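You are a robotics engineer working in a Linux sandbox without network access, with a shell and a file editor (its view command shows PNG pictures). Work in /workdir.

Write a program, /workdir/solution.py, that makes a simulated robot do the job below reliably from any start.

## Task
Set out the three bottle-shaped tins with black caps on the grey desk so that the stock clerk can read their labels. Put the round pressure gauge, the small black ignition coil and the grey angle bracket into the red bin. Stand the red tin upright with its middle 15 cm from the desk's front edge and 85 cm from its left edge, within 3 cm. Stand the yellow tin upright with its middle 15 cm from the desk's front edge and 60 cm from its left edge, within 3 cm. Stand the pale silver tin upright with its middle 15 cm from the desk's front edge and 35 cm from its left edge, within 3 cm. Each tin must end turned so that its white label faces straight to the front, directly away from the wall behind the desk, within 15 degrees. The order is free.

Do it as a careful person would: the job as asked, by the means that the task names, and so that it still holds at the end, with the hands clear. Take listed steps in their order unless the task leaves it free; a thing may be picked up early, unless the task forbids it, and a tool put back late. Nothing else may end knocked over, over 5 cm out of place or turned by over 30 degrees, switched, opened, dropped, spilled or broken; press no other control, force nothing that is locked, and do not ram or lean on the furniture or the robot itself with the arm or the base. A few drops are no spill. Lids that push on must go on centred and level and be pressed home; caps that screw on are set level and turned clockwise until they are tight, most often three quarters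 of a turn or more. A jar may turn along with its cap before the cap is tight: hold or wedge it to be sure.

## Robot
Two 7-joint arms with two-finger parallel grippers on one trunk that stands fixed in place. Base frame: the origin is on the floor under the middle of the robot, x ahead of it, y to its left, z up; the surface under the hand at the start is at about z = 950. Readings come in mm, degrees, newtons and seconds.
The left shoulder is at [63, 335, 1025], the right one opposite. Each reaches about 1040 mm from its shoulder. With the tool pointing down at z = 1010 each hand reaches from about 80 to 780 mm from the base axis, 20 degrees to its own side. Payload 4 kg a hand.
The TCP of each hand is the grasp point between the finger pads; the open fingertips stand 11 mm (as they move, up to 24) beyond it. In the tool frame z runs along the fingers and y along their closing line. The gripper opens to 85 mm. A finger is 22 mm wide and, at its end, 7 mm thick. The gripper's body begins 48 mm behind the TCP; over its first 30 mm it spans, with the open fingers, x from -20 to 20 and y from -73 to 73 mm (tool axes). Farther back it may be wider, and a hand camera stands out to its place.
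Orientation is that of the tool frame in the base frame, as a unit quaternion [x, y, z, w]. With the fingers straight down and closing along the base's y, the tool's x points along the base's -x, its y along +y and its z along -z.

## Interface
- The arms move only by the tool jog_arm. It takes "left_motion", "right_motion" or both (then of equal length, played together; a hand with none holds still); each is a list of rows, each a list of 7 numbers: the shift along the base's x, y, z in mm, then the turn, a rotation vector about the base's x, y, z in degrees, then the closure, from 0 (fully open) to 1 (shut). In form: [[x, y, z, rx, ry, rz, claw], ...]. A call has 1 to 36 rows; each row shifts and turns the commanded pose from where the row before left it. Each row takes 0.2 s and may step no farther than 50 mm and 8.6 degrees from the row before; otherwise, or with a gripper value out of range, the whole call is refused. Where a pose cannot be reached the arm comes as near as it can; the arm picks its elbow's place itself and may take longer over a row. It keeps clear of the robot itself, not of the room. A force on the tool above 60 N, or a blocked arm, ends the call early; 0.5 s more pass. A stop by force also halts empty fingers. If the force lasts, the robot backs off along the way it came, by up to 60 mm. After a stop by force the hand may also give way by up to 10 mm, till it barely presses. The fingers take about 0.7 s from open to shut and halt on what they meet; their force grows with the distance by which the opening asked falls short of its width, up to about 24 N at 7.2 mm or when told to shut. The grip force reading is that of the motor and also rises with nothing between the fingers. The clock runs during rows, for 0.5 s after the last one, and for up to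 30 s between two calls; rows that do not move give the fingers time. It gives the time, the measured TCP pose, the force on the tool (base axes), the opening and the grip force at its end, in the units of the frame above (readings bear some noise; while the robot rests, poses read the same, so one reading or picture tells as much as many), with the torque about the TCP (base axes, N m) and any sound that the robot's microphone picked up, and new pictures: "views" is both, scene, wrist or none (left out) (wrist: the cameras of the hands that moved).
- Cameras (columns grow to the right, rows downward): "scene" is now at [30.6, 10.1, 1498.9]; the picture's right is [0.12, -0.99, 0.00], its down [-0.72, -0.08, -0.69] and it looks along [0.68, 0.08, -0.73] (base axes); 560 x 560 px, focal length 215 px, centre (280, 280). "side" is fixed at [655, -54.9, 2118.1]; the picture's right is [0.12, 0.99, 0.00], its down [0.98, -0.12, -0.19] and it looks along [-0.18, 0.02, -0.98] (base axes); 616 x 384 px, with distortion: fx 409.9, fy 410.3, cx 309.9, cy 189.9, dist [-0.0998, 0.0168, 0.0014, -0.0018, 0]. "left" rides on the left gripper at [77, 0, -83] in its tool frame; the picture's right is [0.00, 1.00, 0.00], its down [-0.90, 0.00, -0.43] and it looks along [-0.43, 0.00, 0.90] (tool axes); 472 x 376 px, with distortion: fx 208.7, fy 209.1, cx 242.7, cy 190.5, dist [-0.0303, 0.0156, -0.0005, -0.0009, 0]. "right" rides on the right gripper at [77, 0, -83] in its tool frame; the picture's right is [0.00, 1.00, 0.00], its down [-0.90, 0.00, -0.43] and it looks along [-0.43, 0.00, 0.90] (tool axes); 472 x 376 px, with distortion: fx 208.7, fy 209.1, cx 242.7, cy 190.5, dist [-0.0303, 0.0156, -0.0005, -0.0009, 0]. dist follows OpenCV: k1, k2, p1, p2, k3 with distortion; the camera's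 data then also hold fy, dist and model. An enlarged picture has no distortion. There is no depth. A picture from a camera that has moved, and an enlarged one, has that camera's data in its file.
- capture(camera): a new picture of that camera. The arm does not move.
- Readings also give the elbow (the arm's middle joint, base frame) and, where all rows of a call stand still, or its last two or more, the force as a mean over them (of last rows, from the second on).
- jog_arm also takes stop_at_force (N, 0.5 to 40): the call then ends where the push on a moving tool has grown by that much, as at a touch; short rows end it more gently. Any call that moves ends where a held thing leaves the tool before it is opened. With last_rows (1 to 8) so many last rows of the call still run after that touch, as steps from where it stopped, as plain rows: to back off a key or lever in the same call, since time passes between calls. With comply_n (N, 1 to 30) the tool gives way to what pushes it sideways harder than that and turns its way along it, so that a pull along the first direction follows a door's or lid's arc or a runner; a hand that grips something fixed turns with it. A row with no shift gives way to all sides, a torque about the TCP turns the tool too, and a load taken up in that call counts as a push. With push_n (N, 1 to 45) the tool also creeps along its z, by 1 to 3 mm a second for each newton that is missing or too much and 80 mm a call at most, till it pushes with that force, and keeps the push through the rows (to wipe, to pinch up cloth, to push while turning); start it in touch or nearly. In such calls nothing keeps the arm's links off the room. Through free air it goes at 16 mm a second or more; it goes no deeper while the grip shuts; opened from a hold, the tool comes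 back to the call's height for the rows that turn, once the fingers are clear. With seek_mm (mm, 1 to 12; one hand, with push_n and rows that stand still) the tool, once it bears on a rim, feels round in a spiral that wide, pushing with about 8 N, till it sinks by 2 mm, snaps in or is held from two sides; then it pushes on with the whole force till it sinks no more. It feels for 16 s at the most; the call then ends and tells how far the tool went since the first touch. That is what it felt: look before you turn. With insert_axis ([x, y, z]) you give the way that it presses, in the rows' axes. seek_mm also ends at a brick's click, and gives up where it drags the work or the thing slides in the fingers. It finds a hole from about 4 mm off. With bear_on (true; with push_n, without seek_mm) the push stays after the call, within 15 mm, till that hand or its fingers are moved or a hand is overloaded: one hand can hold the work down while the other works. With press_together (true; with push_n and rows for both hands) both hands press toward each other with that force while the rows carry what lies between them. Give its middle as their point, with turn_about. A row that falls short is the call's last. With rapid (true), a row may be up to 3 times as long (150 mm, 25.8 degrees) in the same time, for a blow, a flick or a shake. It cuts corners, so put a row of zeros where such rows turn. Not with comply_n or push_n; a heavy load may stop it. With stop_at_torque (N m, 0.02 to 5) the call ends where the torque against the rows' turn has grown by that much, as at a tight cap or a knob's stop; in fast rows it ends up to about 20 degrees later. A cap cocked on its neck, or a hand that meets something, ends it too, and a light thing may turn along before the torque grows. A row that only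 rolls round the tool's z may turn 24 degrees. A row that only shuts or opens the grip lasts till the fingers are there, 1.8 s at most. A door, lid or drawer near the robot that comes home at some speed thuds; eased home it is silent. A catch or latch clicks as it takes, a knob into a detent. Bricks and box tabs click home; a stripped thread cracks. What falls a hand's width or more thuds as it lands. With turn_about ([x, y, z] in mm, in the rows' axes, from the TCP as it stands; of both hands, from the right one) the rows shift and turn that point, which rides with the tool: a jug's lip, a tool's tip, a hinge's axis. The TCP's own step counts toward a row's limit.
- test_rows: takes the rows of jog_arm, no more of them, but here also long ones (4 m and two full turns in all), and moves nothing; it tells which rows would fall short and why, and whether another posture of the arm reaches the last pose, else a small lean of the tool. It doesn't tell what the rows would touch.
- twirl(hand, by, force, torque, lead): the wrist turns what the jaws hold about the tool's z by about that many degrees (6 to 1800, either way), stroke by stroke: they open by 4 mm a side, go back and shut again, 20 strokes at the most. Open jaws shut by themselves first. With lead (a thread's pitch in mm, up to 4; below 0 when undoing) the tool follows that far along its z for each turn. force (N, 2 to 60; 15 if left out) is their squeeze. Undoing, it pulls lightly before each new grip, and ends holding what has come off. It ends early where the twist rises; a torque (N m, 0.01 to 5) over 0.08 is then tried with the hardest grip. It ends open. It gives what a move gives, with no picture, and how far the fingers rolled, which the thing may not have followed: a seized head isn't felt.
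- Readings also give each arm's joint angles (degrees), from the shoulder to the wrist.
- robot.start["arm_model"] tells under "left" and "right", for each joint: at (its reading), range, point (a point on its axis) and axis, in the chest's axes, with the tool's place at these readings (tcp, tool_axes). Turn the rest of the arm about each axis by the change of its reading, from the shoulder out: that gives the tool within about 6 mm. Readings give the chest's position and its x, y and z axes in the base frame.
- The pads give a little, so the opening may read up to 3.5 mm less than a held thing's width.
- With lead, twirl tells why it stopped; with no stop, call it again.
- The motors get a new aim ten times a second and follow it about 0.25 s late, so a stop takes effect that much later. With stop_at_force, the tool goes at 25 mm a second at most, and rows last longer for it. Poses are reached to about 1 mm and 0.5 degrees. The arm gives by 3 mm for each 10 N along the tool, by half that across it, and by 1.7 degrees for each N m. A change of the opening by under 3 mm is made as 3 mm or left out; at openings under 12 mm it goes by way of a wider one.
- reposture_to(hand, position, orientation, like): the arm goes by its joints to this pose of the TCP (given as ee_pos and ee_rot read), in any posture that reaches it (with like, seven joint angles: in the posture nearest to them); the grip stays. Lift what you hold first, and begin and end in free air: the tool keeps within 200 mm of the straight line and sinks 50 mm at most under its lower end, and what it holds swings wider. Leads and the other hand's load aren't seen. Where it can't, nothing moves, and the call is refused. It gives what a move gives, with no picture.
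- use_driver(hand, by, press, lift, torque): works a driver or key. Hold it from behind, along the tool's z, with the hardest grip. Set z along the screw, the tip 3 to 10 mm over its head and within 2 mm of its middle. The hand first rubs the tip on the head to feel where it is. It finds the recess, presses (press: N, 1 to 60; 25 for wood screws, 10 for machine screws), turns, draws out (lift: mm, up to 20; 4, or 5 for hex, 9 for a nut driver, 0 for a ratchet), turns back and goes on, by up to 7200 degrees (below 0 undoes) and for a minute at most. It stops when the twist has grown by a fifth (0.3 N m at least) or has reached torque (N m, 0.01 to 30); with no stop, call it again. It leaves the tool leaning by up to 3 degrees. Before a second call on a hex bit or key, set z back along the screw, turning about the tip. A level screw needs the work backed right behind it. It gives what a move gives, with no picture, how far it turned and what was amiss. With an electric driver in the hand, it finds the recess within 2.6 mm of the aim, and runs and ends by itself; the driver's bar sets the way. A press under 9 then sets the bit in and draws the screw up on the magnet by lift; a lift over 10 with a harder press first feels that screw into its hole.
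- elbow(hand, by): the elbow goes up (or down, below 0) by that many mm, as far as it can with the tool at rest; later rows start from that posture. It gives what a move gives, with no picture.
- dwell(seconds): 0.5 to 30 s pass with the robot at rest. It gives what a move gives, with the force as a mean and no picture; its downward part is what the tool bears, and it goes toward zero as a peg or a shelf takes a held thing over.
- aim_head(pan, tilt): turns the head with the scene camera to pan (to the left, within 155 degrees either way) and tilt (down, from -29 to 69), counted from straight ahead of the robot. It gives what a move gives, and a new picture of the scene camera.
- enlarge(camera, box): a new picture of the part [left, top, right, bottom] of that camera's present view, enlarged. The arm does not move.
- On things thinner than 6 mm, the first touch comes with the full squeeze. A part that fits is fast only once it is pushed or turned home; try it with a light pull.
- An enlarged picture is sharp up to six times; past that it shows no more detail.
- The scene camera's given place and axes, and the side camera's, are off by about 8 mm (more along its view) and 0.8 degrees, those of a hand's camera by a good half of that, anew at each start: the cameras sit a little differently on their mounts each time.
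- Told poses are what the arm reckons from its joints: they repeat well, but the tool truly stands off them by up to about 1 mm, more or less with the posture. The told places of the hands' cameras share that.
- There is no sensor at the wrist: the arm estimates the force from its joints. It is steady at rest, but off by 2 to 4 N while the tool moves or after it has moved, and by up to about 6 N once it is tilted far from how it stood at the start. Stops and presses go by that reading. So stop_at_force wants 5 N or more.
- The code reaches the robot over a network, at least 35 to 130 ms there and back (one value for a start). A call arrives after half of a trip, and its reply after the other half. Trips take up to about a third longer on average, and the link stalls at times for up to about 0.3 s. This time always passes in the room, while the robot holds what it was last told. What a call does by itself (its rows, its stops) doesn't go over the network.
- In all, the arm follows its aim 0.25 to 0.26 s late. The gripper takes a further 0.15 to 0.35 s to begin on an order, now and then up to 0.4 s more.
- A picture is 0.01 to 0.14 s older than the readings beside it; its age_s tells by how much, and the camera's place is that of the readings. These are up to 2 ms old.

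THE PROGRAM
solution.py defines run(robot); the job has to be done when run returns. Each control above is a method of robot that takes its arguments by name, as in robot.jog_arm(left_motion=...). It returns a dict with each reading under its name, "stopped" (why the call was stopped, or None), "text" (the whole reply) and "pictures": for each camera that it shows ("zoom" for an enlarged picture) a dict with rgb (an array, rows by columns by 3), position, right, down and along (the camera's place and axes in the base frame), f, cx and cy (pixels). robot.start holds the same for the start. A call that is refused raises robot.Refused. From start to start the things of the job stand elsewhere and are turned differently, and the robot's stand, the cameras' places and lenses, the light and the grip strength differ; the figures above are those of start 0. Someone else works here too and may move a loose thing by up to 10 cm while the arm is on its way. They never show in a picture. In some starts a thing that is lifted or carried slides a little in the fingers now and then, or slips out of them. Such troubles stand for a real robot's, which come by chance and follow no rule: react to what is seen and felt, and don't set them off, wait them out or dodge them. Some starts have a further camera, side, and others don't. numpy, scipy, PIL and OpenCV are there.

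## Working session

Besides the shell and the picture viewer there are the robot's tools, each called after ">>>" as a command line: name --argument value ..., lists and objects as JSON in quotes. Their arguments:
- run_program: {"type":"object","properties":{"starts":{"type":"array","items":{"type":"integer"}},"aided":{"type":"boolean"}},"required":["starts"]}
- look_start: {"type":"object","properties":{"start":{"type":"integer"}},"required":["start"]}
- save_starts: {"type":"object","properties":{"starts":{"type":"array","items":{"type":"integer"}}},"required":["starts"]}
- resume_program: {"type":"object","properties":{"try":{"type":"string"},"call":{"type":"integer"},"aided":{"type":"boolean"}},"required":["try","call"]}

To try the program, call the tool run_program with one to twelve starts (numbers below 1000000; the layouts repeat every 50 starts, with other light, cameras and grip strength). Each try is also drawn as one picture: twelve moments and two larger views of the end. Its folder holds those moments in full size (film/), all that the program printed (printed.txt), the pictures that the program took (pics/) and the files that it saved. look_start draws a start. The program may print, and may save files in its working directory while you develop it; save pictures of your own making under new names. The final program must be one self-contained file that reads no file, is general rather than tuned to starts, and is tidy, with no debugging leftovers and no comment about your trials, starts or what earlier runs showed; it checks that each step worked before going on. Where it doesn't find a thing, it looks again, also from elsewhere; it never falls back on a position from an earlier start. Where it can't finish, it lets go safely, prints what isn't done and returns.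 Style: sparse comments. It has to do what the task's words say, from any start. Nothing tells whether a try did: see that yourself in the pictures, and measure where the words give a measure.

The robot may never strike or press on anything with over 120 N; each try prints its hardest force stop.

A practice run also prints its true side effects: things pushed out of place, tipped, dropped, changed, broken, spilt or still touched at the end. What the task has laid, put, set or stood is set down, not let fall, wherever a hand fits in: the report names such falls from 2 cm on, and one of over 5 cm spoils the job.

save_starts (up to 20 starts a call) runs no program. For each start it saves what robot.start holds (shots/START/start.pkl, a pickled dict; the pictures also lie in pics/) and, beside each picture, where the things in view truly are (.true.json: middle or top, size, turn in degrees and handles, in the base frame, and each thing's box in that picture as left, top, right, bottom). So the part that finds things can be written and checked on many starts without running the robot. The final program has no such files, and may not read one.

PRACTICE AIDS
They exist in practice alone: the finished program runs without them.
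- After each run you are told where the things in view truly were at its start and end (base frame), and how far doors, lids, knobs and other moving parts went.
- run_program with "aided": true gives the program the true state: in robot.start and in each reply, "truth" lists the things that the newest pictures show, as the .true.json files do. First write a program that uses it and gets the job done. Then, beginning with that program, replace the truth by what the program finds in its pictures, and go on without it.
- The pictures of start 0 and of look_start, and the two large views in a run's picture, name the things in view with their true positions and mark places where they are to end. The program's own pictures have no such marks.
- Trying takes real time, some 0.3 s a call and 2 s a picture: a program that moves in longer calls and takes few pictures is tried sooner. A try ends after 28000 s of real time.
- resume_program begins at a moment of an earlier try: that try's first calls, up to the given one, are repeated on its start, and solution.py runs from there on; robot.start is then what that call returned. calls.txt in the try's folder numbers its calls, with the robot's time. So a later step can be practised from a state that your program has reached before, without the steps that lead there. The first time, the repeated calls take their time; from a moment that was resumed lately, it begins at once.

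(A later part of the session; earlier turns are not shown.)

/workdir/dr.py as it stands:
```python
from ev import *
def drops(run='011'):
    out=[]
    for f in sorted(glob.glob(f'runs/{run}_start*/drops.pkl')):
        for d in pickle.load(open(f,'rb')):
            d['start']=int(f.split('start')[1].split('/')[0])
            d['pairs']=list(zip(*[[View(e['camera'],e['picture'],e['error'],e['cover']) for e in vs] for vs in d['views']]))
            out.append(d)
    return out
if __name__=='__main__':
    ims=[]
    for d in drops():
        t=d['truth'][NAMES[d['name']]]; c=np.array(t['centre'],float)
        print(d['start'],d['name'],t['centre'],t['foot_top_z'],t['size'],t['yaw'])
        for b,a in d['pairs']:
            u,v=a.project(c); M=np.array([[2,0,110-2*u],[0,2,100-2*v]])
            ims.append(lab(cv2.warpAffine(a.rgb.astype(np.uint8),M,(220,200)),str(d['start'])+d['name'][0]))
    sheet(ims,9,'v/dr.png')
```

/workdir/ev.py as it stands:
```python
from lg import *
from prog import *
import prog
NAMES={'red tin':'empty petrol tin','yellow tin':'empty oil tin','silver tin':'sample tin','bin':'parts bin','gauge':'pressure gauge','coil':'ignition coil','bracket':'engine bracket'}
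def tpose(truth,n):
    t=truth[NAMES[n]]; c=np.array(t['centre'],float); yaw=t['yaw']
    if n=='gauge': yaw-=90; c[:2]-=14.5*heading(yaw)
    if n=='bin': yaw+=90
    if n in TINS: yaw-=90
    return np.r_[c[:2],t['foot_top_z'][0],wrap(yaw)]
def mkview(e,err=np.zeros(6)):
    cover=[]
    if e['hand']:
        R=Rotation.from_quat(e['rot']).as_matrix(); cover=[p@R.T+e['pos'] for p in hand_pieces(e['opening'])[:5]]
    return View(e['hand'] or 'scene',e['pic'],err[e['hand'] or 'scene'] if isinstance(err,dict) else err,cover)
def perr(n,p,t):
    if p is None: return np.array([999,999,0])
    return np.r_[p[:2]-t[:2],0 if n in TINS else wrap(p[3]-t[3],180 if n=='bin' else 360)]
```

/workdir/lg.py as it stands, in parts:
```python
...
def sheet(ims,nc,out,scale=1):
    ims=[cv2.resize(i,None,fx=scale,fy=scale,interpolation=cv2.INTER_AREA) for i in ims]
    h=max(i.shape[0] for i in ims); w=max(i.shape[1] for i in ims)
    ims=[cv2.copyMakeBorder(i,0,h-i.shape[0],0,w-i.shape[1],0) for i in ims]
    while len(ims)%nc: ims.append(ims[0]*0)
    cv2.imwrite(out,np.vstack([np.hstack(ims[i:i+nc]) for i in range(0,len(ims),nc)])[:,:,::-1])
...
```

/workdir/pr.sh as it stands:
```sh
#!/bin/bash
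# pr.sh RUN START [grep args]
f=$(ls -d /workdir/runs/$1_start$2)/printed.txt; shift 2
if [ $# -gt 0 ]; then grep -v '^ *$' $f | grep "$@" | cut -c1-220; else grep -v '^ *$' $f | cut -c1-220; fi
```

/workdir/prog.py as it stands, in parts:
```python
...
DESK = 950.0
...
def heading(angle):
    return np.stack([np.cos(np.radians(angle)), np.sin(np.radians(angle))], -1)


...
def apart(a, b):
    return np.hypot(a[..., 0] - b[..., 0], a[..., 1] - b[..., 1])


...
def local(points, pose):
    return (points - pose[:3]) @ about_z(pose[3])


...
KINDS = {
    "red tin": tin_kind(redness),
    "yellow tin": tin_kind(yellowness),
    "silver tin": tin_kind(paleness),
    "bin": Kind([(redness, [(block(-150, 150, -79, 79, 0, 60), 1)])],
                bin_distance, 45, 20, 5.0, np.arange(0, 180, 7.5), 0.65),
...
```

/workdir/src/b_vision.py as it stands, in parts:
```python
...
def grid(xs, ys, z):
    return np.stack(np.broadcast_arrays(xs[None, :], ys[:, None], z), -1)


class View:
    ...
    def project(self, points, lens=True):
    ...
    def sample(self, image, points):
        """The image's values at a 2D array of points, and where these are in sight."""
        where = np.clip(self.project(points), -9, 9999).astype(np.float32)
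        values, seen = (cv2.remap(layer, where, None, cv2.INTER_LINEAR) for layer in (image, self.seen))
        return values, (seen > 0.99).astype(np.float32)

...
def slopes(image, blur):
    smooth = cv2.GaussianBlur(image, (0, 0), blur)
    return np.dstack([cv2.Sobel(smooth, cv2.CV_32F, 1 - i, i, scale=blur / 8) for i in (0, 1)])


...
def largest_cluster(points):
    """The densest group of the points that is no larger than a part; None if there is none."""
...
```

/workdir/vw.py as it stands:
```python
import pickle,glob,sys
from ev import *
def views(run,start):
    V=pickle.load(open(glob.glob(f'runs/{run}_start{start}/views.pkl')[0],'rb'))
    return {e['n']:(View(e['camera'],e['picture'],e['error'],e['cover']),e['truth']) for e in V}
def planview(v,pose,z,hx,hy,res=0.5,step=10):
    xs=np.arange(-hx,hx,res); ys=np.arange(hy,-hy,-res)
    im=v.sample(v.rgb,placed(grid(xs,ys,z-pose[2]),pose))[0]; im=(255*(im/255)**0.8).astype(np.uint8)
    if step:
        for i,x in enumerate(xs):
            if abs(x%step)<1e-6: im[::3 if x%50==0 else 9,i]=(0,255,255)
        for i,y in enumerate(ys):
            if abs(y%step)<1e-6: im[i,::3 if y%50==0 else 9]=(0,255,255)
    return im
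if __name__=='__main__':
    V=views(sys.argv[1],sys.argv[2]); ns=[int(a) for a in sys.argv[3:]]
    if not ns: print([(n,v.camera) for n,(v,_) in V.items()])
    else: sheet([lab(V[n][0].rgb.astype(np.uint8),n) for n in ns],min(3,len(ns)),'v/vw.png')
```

View /workdir/v/dr2.png

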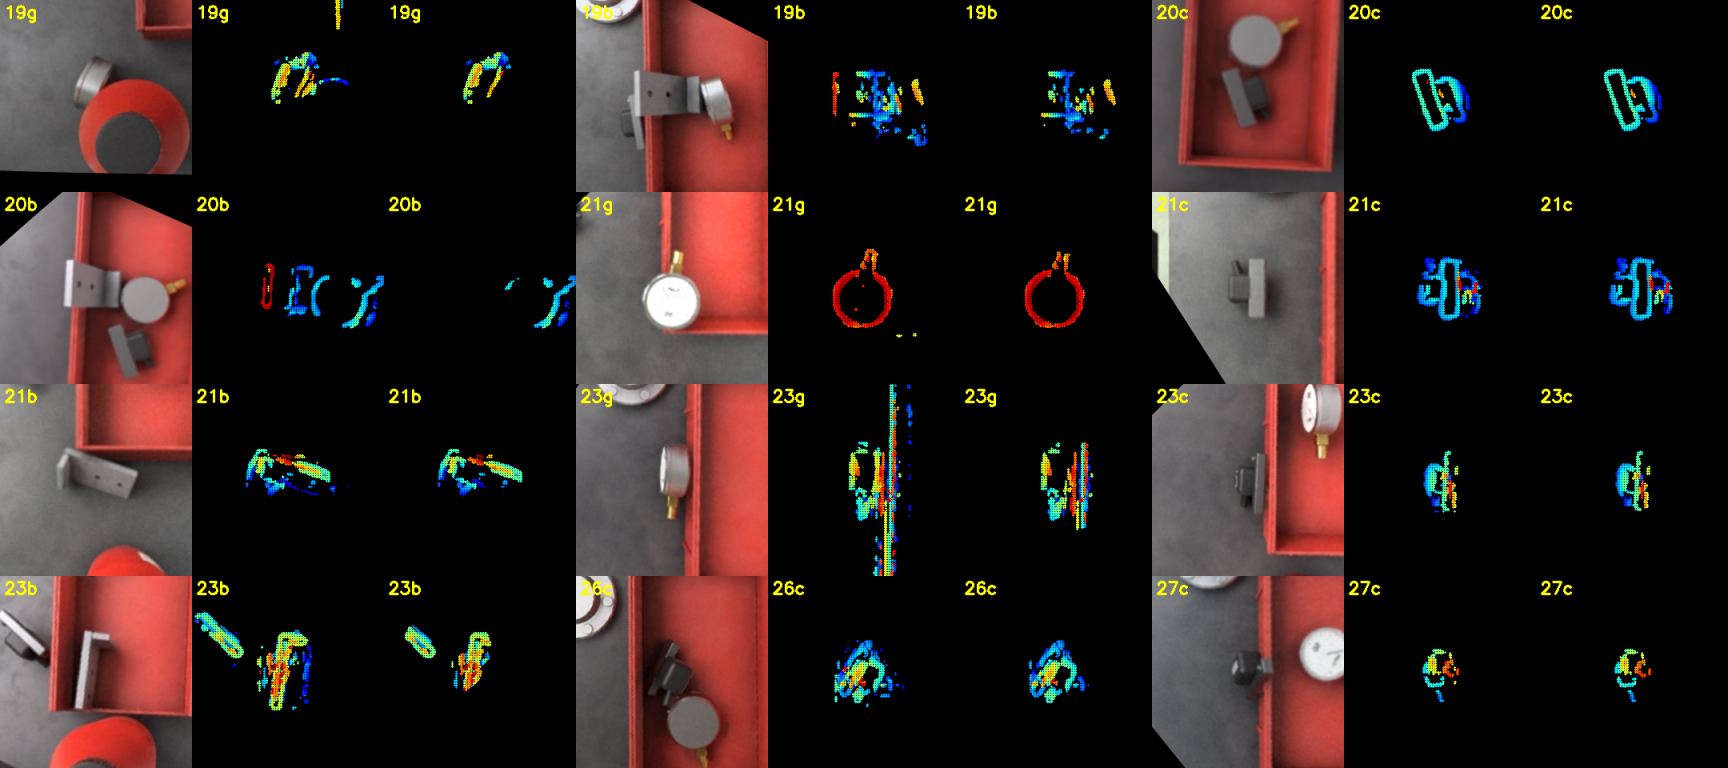

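```bash
cd /workdir && ./pr.sh 012 26 | grep -n -E 'spot.*(bin|bracket)|^the|slot' | cut -c1-150 | head -40;  ./pr.sh 012 26 | grep -B3 -A14 'bracket DROPPED' | cut -c1-150; ./pr.sh 012 19 | grep -A60 'coil DROPPED' | grep -E 'spot|^the' | head -16
```

```text
35:slot gauge [ 618.9 -352.1  974.8  -28.2    0. ] crowd [0.2]
40:the gauge DROPPED 20
50:slot gauge [ 619.7 -352.3  976.3   31.8    0. ] crowd [0.2]
60:spot#67 bin right True [0.77, 0.49] [ 634.8 -403.5  950.    90. ] ERR [0.8 0.5 0.  0. ]
71:the coil lies elsewhere now
77:the coil lies elsewhere now
86:slot coil [ 634.4 -433.7  978.8 -140.2    0. ] crowd [0.1]
91:the coil DROPPED 0
112:spot#130 bracket right True [0.92] [379.9 -29.8 950.  140. ] ERR [-1.1  0.2  0.   0. ]
114:spot#132 bracket right True [0.88] [380.6 -29.8 950.  140. ] ERR [-0.4  0.2  0.   0. ]
118:slot bracket [ 644.2 -442.1  990.1  -19.6    0. ] crowd [5.4]
124:the bracket DROPPED 20
126:spot#142 bracket right True [0.8, 0.57] [ 523.8 -387.2  950.    86.7] ERR [-1.2  0.8  0.  -0.3]
128:spot#144 bracket right True [0.79] [ 523.5 -387.2  950.    86.7] ERR [-1.5  0.8  0.  -0.3]
130:spot#146 bracket right False [0.62, 0.62]
131:the bracket is not where it was
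136:spot#151 bracket right True [0.88] [ 523.5 -387.2  950.    87.5] ERR [-1.5  0.8  0.   0.5]
138:spot#153 bracket right True [0.79] [ 523.9 -387.2  950.    86. ] ERR [-1.1  0.8  0.  -1. ]
140:spot#155 bracket right False [0.62, 0.62]
141:the bracket is not where it was
146:spot#160 bracket right True [0.88] [ 523.9 -387.2  950.    86.8] ERR [-1.1  0.8  0.  -0.2]
148:spot#162 bracket right True [0.78] [ 523.6 -387.7  950.    86.7] ERR [-1.4  0.3  0.  -0.3]
150:spot#164 bracket right False [0.62, 0.62]
151:the bracket is not where it was
156:spot#169 bracket right True [0.88] [ 523.6 -387.   950.    87.5] ERR [-1.4  1.   0.   0.5]
158:spot#171 bracket right True [0.8] [ 522.9 -387.5  950.    87.5] ERR [-2.1  0.5  0.   0.5]
160:spot#173 bracket right False [0.63, 0.63]
161:the bracket is not where it was
166:spot#178 bracket right True [0.88] [ 523.4 -387.5  950.    87.5] ERR [-1.6  0.5  0.   0.5]
168:spot#180 bracket right True [0.79] [ 523.1 -387.5  950.    87.5] ERR [-1.9  0.5  0.   0.5]
170:spot#182 bracket right False [0.63, 0.63]
171:the bracket is not where it was
176:spot#187 bracket right True [0.88] [ 523.8 -387.5  950.    87. ] ERR [-1.2  0.5  0.   0. ]
178:spot#189 bracket right True [0.79] [ 523.5 -387.5  950.    86.8] ERR [-1.5  0.5  0.  -0.2]
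180:spot#191 bracket right False [0.62, 0.62]
181:the bracket is not where it was
186:spot#196 bracket right True [0.88] [ 523.5 -387.5  950.    87.5] ERR [-1.5  0.5  0.   0.5]
188:spot#198 bracket right True [0.79] [ 523.5 -387.5  950.    86.8] ERR [-1.5  0.5  0.  -0.2]
190:spot#200 bracket right False [0.62, 0.62]
191:the bracket is not where it was
   #138 t299 right 4rows [ 555.8 -381.6 1062.1] op 85.1 j [ -1  26   9  70  -4  84 -16]   
   #139 t301 right 3rows [ 556.1 -381.3 1101.5] op 85.1 j [ -1  26   9  63  -4  91 -16]   
   #140 t302 right 4rows [ 555.3 -381.2 1200.1] op 85.1 j [ -2  29   9  39  -5 112 -17]   
the bracket DROPPED 20
   #141 t303 right 4rows [ 525.5 -381.2 1200.5] op 85.1 j [ -4  24   5  48  -2 109   2]   
spot#142 bracket right True [0.8, 0.57] [ 523.8 -387.2  950.    86.7] ERR [-1.2  0.8  0.  -0.3]
   #143 t305 right 2rows [ 526.5 -345.6 1199.4] op 36.0 j [  0  24   4  48  -2 109   0]   
spot#144 bracket right True [0.79] [ 523.5 -387.2  950.    86.7] ERR [-1.5  0.8  0.  -0.3]
   #145 t307 right 5rows [ 525.6 -347.  1060.5] op 36.0 j [ 0 21  3 77 -1 81  0]   
spot#146 bracket right False [0.62, 0.62]
the bracket is not where it was
   #147 t309 right 3rows [ 526.  -346.3 1101. ] op 36.0 j [ 0 21  4 71 -1 88  0]   
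   #148 t310 right 4rows [ 525.7 -346.3 1200.3] op 36.0 j [  0  23   4  49  -2 108   0]   
   #149 t313 right 4rows [ 525.8 -346.3 1200.1] op 85.1 j [  0  23   4  49  -2 108   0]   
   #150 t314 right 3rows [ 493.7 -387.2 1199.8] op 85.1 j [ -5  19   5  56  -2 106   2]   
spot#151 bracket right True [0.88] [ 523.5 -387.2  950.    87.5] ERR [-1.5  0.8  0.   0.5]
   #152 t315 right 3rows [ 525.2 -345.9 1199.7] op 36.4 j [  0  23   4  48  -1 108   1]   
spot#153 bracket right True [0.79] [ 523.9 -387.2  950.    86. ] ERR [-1.1  0.8  0.  -1. ]
the coil DROPPED 20
spot#175 coil right False [0.58, 0.58]
spot#177 coil right True [0.63, 0.58] [ 498.5 -270.9  950.    85.5] ERR [20.5 18.1  0.   4.5]
spot#179 coil right True [0.59, 0.43] [ 483.5 -270.   950.   260.1] ERR [  5.5  19.    0.  179.1]
the coil lies elsewhere now
spot#182 coil right True [0.59, 0.5] [ 484.4 -270.6  950.   261.7] ERR [   6.4   18.4    0.  -179.3]
spot#184 coil right True [0.62] [ 496.4 -274.6  950.    85. ] ERR [18.4 14.4  0.   4. ]
the coil lies elsewhere now
spot#189 coil right True [0.6, 0.59] [ 500.6 -299.2  950.   263.3] ERR [  22.6  -10.2    0.  -177.7]
the coil lies elsewhere now
spot#192 coil right True [0.58] [ 500.1 -296.2  950.   263.6] ERR [  22.1   -7.2    0.  -177.4]
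spot#194 coil right False [0.58, 0.56]
the coil is not where it was
spot#199 coil right False [0.57, 0.51]
spot#201 coil right True [0.65, 0.62] [ 497.1 -269.8  950.    86.4] ERR [19.1 19.2  0.   5.4]
spot#203 coil right True [0.6, 0.46] [ 484.1 -270.4  950.   263. ] ERR [   6.1   18.6    0.  -178. ]
```

```bash
cd /workdir && ./pr.sh 012 26 | sed -n '35,86p' | cut -c1-150; ./pr.sh 012 23 | grep -E 'spot.*coil|the.*coil' | head -12
```

```text
slot gauge [ 618.9 -352.1  974.8  -28.2    0. ] crowd [0.2]
   #44 t134 right 16rows [ 521.8 -268.8 1045.9] op 64.4 j [ 10  22   4  79  -1  79 -19]   
   #45 t136 right 4rows [ 522.  -268.7 1046.2] op 85.1 j [ 10  22   4  79  -1  79 -20]   
   #46 t137 right 3rows [ 522.  -268.7 1086.4] op 85.1 j [ 10  21   4  73  -1  86 -20]   
   #47 t138 right 4rows [ 522.3 -269.3 1200.3] op 85.1 j [ 10  23   4  48  -2 108 -20]   
the gauge DROPPED 20
   #48 t140 right 4rows [ 492.2 -268.7 1199.7] op 85.1 j [  8  18   0  56   0 106   1]   
spot#49 gauge right True [0.75, 0.52] [ 468.8 -289.4  950.    95.6] ERR [  0.6 -27.8   7.  178.6]
   #50 t143 right 8rows [ 469.1 -290.  1200. ] op 85.1 j [  0  15  -8  60   2 105  48]   
spot#51 gauge right True [0.73] [ 467.8 -290.4  950.    94. ] ERR [ -0.4 -28.8   7.  177. ]
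   #52 t145 right 5rows [ 467.5 -290.2 1045.8] op 85.1 j [ 0 15 -8 90  2 76 46]   
spot#53 gauge right True [0.74] [ 469.2 -289.6  950.    94.8] ERR [  0.9 -27.9   7.  177.8]
   #54 t146 right 2rows [ 469.1 -289.3 1015.5] op 85.1 j [ 0 16 -8 93  2 71 47]   
   #55 t148 right 7rows g [ 469.6 -289.7  971.9] op 85.1 j [ 0 18 -8 99  3 62 46]   
   #57 t151 right 4rows [ 469.8 -289.6  972.1] op 65.5 j [ 0 18 -8 99  3 63 47]   
slot gauge [ 619.7 -352.3  976.3   31.8    0. ] crowd [0.2]
   #58 t154 right 12rows [ 619.5 -352.5 1047.6] op 65.5 j [-3 36 -1 56  0 88 32]   
   #59 t157 right 8rows g [ 619.  -352.4  997.4] op 65.5 j [-3 36 -1 64  1 80 32]   
   #60 t159 right 9rows g [ 619.8 -352.7  975.6] op 65.5 j [-3 37 -1 66  1 76 32] row 9 (right hand): TOUCH  
   #61 t160 right 4rows [ 619.9 -352.8  975.6] op 65.5 j [-3 37 -1 66  1 76 32]   
   #62 t162 right 4rows [ 619.9 -352.8  975.6] op 79.9 j [-3 37 -1 66  1 76 32]   
   #63 t163 right 3rows [ 619.6 -352.9 1015.4] op 79.9 j [-3 36 -1 61  1 83 32]   
   #64 t165 right 6rows [ 619.5 -351.9 1200.1] op 79.9 j [ -3  36  -1  28   0 110  32]   
   #65 t166 right 4rows [ 619.6 -351.9 1199.9] op 84.8 j [ -3  36  -1  28   0 110  32]   
   #66 t168 right 6rows [ 588.9 -352.1 1200.1] op 84.8 j [ -1  33   4  32  -3 112   2]   
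spot#67 bin right True [0.77, 0.49] [ 634.8 -403.5  950.    90. ] ERR [0.8 0.5 0.  0. ]
spot#68 gauge right True [0.86] [ 621.5 -347.7  954.    74.2] ERR [ -9.2 -26.7   0.  179.2]
   #69 t174 right 21rows [ 551.9 -372.  1219.5] op 84.8 j [   7   28   30   39  -16  113 -135]   
   #71 t177 right 12rows [ 595.6 -388.  1219.8] op 84.8 j [ -1  33  17  30 -10 112 -67]   
   #73 t180 right 12rows [ 625.4 -350.8 1219.5] op 84.8 j [ -1  33   5  29  -4 108   2]   
   #75 t183 right 12rows [ 597.3 -312.1 1219.6] op 84.8 j [  0  32  -6  30   4 111  71]   
   #77 t186 right 12rows [ 554.2 -325.  1219.6] op 84.8 j [ -7  29 -19  37  10 112 140]   
   #79 t192 right 28rows [ 465.1 -348.7 1201.8] op 72.0 j [  6  14  13  62  -3 104 -43]   
spot#80 coil right True [0.7, 0.39] [ 464.2 -350.5  950.   133.5] ERR [-0.8  0.5  0.  -2.5]
   #81 t194 right 5rows [ 463.4 -350.9 1049.3] op 72.0 j [  6  14  12  90  -3  77 -40]   
spot#82 coil right True [0.69, 0.36] [ 455.8 -359.5  950.   312. ] ERR [ -9.2  -8.5   0.  176. ]
the coil lies elsewhere now
   #83 t196 right 3rows [ 463.4 -351.  1089.2] op 72.0 j [  6  13  12  84  -3  84 -41]   
   #84 t198 right 4rows [ 464.3 -350.4 1199.9] op 72.0 j [  6  14  12  63  -3 104 -41]   
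   #85 t200 right 4rows [ 464.3 -350.3 1199.9] op 84.8 j [  6  14  12  63  -3 104 -41]   
   #86 t201 right 2rows [ 455.1 -359.6 1200.1] op 72.0 j [  5  12  13  65  -3 103 -41]   
spot#87 coil right True [0.7] [ 463.9 -350.5  950.   137. ] ERR [-1.1  0.5  0.   1. ]
the coil lies elsewhere now
   #88 t203 right 4rows [ 455.2 -359.5 1200.6] op 84.8 j [  5  12  13  65  -3 103 -41]   
   #89 t204 right 2rows [ 463.9 -350.5 1199.9] op 72.0 j [  5  14  12  63  -3 104 -37]   
spot#90 coil right True [0.72] [ 464.4 -350.5  950.   137.4] ERR [-0.6  0.5  0.   1.4]
   #91 t206 right 5rows [ 465.  -350.4 1049.7] op 72.0 j [  8  14  14  90  -4  77 -36]   
spot#92 coil right True [0.72] [ 464.4 -351.1  950.   135. ] ERR [-0.6 -0.1  0.  -1. ]
   #93 t208 right 2rows [ 463.7 -351.4 1019.9] op 72.0 j [  8  14  14  95  -4  71 -38]   
   #94 t210 right 7rows g [ 465.1 -351.4  975.2] op 72.0 j [  7  17  14 100  -4  63 -38]   
   #96 t213 right 4rows [ 464.8 -351.4  974.8] op 46.4 j [  7  17  14 100  -4  64 -37]   
slot coil [ 634.4 -433.7  978.8 -140.2    0. ] crowd [0.1]
spot#96 coil right True [0.74] [ 393.2 -104.7  950.   198.4] ERR [1.2 2.3 0.  0.4]
spot#98 coil right True [0.69] [ 393.7 -104.1  950.   198.5] ERR [1.7 2.9 0.  0.5]
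the fingers missed the coil
spot#108 coil right True [0.71, 0.54] [ 409.7 -212.1  950.     9.5] ERR [   3.7   -9.1    0.  -179.5]
the coil lies elsewhere now
spot#111 coil right True [0.76] [ 408.2 -200.5  950.   189.4] ERR [2.2 2.5 0.  0.4]
the coil lies elsewhere now
spot#114 coil right True [0.77] [ 408.2 -201.   950.   189.4] ERR [2.2 2.  0.  0.4]
spot#116 coil right True [0.69] [ 408.6 -200.5  950.   189.5] ERR [2.6 2.5 0.  0.5]
the coil DROPPED 8
spot#126 coil right False [0.57, 0.57]
spot#128 coil right False [0.6, 0.6]
```

```bash
cd /workdir && python - <<'EOF'
from vw import *
V=views('012',26); last=None
for n,(v,t) in V.items():
    b=t['parts bin']; k=(b['centre'],b['yaw'])
    if k!=last: print(n,k)
    last=k
EOF
./pr.sh 012 26 | sed -n '22,36p' | cut -c1-150; python vw.py 012 26 37 40 42 49 56 67; head -70 runs/012_start26/calls.txt | tail -32 | cut -c1-120
```

```text
6 ([620.0, -350.0, 980.0], 0.0)
49 ([634.0, -404.0, 980.0], 0.0)
142 ([635.0, -404.0, 980.0], 0.0)
   #25 t104 right 36rows [ 539.9 -271.4 1220.3] op 85.1 j [  17   26   24   41  -12  113 -137]   
   #26 t105 right 1rows [ 540.  -271.4 1219.9] op 85.1 j [  17   26   24   41  -12  113 -137]   
   #28 t108 right 12rows [ 587.6 -277.2 1219.8] op 85.1 j [  9  32  12  31  -8 112 -68]   
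   #30 t111 right 12rows [ 607.9 -234.5 1220. ] op 85.1 j [ 10  33   0  28   0 109   0]   
   #32 t114 right 12rows [ 574.4 -202.4 1219.4] op 85.1 j [ 10  32 -12  30   7 112  70]   
   #34 t117 right 12rows [ 532.5 -224.6 1221.6] op 85.1 j [  2  28 -24  40  13 112 138]   
   #36 t122 right 21rows [ 404.3 -163.4 1199.8] op 85.1 j [ 22  10  -6  67   1 103 -12]   
spot#37 gauge right True [0.82] [ 404.5 -164.1  950.   193.5] ERR [-3.6 -0.6  0.  -0.5]
   #38 t124 right 5rows [ 404.5 -164.7 1046.1] op 85.1 j [ 21  11  -6  94   1  75 -13]   
spot#39 gauge right True [0.62] [ 402.1 -164.8  950.   193.5] ERR [-5.9 -1.3  0.  -0.5]
   #40 t125 right 2rows [ 401.8 -164.8 1016.3] op 85.1 j [ 20  12  -6  99   1  69 -14]   
   #41 t128 right 7rows g [ 402.1 -164.7  970.2] op 85.1 j [ 21  15  -6 104   2  61 -15]   
   #43 t130 right 4rows [ 402.1 -164.9  970.7] op 64.4 j [ 21  15  -6 104   2  61 -14]   
slot gauge [ 618.9 -352.1  974.8  -28.2    0. ] crowd [0.2]
   #44 t134 right 16rows [ 521.8 -268.8 1045.9] op 64.4 j [ 10  22   4  79  -1  79 -19]   
39 123.8 s capture
40 125.1 s jog_arm
41 127.5 s jog_arm
42 127.5 s capture
43 130.0 s jog_arm
44 134.0 s jog_arm
45 135.9 s jog_arm
46 137.1 s jog_arm
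47 138.4 s jog_arm
48 139.7 s jog_arm
49 139.8 s capture
50 142.9 s jog_arm
51 143.0 s capture
52 144.9 s jog_arm
53 144.9 s capture
54 146.2 s jog_arm
55 148.5 s jog_arm
56 148.5 s capture
57 151.0 s jog_arm
58 154.2 s jog_arm
59 156.7 s jog_arm
60 159.2 s jog_arm
61 160.5 s jog_arm
62 162.1 s jog_arm
63 163.2 s jog_arm
64 165.0 s jog_arm
65 166.5 s jog_arm
66 168.3 s jog_arm
67 168.3 s capture
68 168.8 s capture
69 173.8 s jog_arm
70 173.9 s captureTraceback (most recent call last):
  File "/workdir/vw.py", line 18, in <module>
    else: sheet([lab(V[n][0].rgb.astype(np.uint8),n) for n in ns],min(3,len(ns)),'v/vw.png')
                     ~^^^
KeyError: 40
```

View /workdir/v/vw.png

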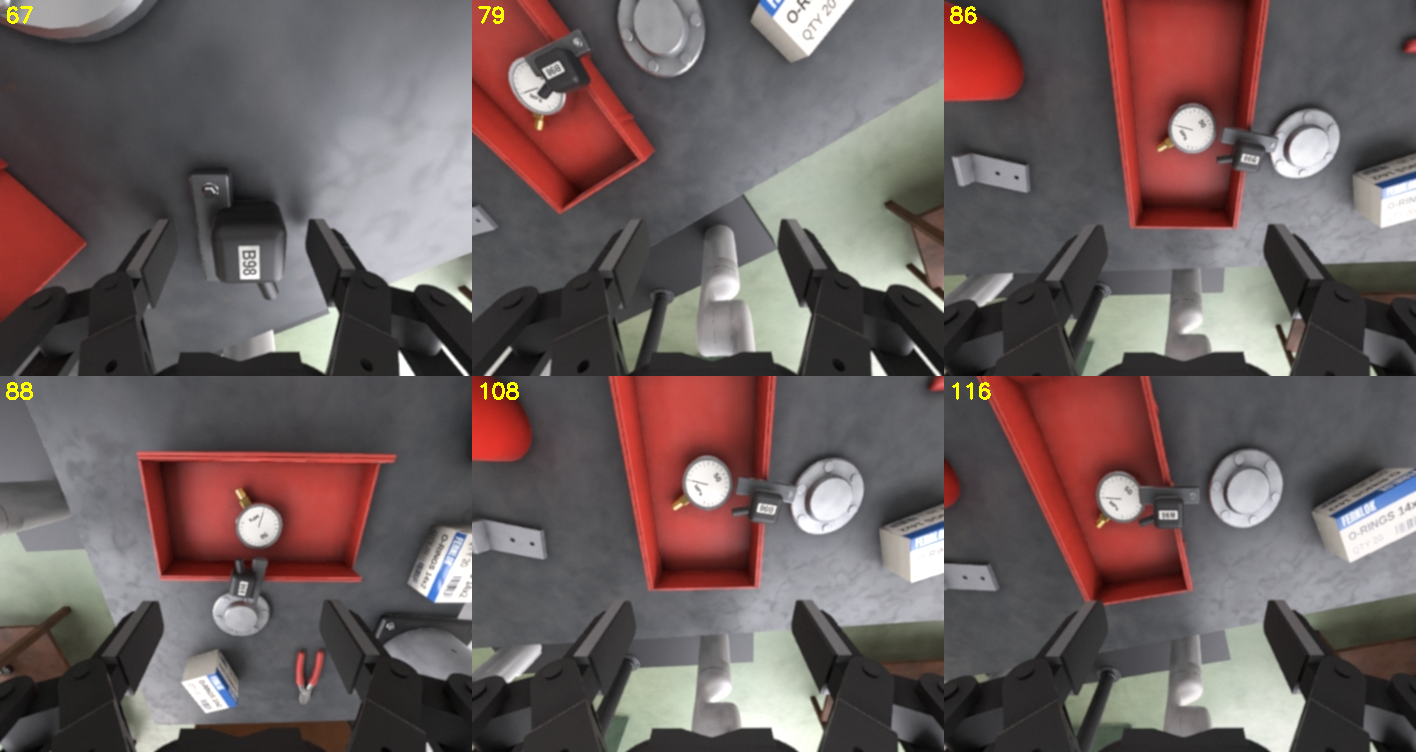

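```bash
cd /workdir && python vw.py 012 26 31 37 49 && ls runs/012_start26/film | head -20
```

```text
00_0s.png
01_21s.png
02_59s.png
03_80s.png
04_117s.png
05_143s.png
06_168s.png
07_203s.png
08_243s.png
09_297s.png
10_349s.png
11_390s.png
```

View /workdir/v/vw.png

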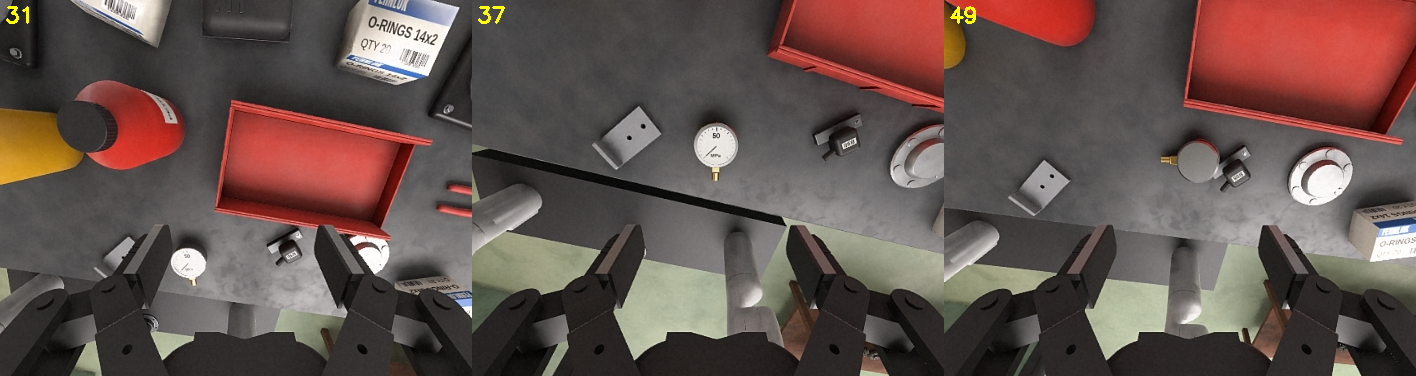

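```bash
cd /workdir && cat > t16.py <<'EOF'
from dr import *
import sys
def fresh_edges(before, after, points):
    (old, was_seen), (new, seen) = (view.sample(np.log(view.rgb + 40), points) for view in (before, after))
    old, soft, new = slopes(old, 1.0), slopes(new, 2.5), slopes(new, 1.0)
    thin = cv2.Canny(*(np.int16(part * 8000) for part in np.dsplit(new, 2)), 110, 220, L2gradient=True) > 0
    old, soft, new = (((slope[..., :3] + 1j * slope[..., 3:]) ** 2).sum(-1) for slope in (old, soft, new))
    fresh = thin * cv2.erode(seen * was_seen, np.ones((7, 7))) * (abs(new) > 2 * cv2.dilate(abs(old), np.ones((3, 3)))) * (abs(new) > SH * abs(soft))
    field = cv2.blur(fresh[..., None] * heading(np.angle(new, deg=True)), (3, 3))
    return field / np.maximum(np.linalg.norm(field, axis=-1, keepdims=True), 0.1)
def new_outline(before, after, centre, grain=1.5):
    xs, ys = (centre[i] + np.arange(-300, 300, grain) for i in (0, 1))
    fields = [fresh_edges(*pair, grid(xs, ys, DESK)) for pair in zip(before, after)]
    outline, votes = [], []
    for z in DESK + np.arange(0, 104, 2.0):
        total = 0
        for view, field in zip(after, fields):
            scale = (view.eye[2] - DESK) / (view.eye[2] - z)
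            warp = np.c_[scale * np.eye(2), (1 - scale) * (view.eye[:2] - (xs[0], ys[0])) / grain]
            total += cv2.warpAffine(field, warp, (len(xs), len(ys)), flags=cv2.WARP_INVERSE_MAP | cv2.INTER_LINEAR)
        total = np.linalg.norm(total, axis=-1)
        outline.append(grid(xs, ys, z)[total > 3.3]); votes.append(total[total > 3.3])
    outline, votes = np.vstack(outline), np.concatenate(votes)
    wins = 0
    for view in after:
        pixel = np.unique(np.round(view.project(outline) / PX), axis=0, return_inverse=True)[1].ravel()
        best = np.zeros(len(votes)); np.maximum.at(best, pixel, votes)
        wins += votes > best[pixel] - MG
    return outline[(wins >= WN) & (outline[:, 2] > DESK + 11)]
SH,PX,MG,WN=map(float,sys.argv[2:6])
ims=[]; cnt={}
col=cv2.applyColorMap(np.arange(256,dtype=np.uint8)[None],cv2.COLORMAP_JET)[0,:,::-1]
for d in drops(sys.argv[1]):
    key=(d['start'],d['name']); cnt[key]=cnt.get(key,0)+1
    if cnt[key]>1: continue
    t=d['truth'][NAMES[d['name']]]; c=np.array(t['centre'],float)
    b,a=zip(*d['pairs']); P=new_outline(b,a,d['centre']); raw=P
    for o,p in d['poses'].items():
        if o!=d['name']: P=P[KINDS[o].distance(local(P,p))>3]
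    C=largest_cluster(P)
    print(key,t['foot_top_z'],None if C is None else (len(C),np.percentile(C[:,2],(50,80,90,95)).round()))
    def draw(P):
        im=np.zeros((240,240,3),np.uint8)
        if P is None: return im
        for p in P[np.argsort(P[:,2])]:
            u,v=np.round(p[:2]-c[:2]+120).astype(int)
            cv2.circle(im,(int(u),int(v)),1,col[int(min(255,(p[2]-DESK)*2.55))].tolist(),-1)
        return im
    v=min(a,key=lambda v:apart(v.eye,c)); rgb=v.sample(v.rgb,grid(c[0]+np.arange(-120,120.),c[1]+np.arange(-120,120.),c[2]))[0].astype(np.uint8)
    ims+=[lab(x,str(d['start'])+d['name'][0]) for x in (rgb,draw(raw),draw(C))]
sheet(ims,9,'v/dr2.png',0.8)
EOF
python t16.py 012 0.3 2 0.3 4
```

```text
(19, 'gauge') [927.0, 1025.0] (491, array([1004., 1016., 1018., 1020.]))
(19, 'bracket') [954.0, 1046.0] (607, array([ 984., 1016., 1030., 1032.]))
(20, 'coil') [954.0, 986.0] (842, array([986., 988., 988., 990.]))
(20, 'bracket') [954.0, 1049.0] (427, array([978., 982., 984., 984.]))
(21, 'gauge') [1010.0, 1036.0] (441, array([1032., 1036., 1036., 1038.]))
(21, 'coil') [950.0, 982.0] (648, array([978., 980., 982., 982.]))
(21, 'bracket') [950.0, 1008.0] (426, array([ 992.,  998., 1000., 1004.]))
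(23, 'gauge') [950.0, 1014.0] (704, array([ 992., 1008., 1024., 1026.]))
(23, 'coil') [950.0, 996.0] (579, array([ 986.,  992.,  996., 1004.]))
(23, 'bracket') [954.0, 1004.0] (807, array([ 994., 1002., 1004., 1006.]))
(26, 'coil') [945.0, 1001.0] (1084, array([ 986.,  994.,  998., 1002.]))
(27, 'coil') [945.0, 1034.0] (191, array([1002., 1020., 1024., 1026.]))
```

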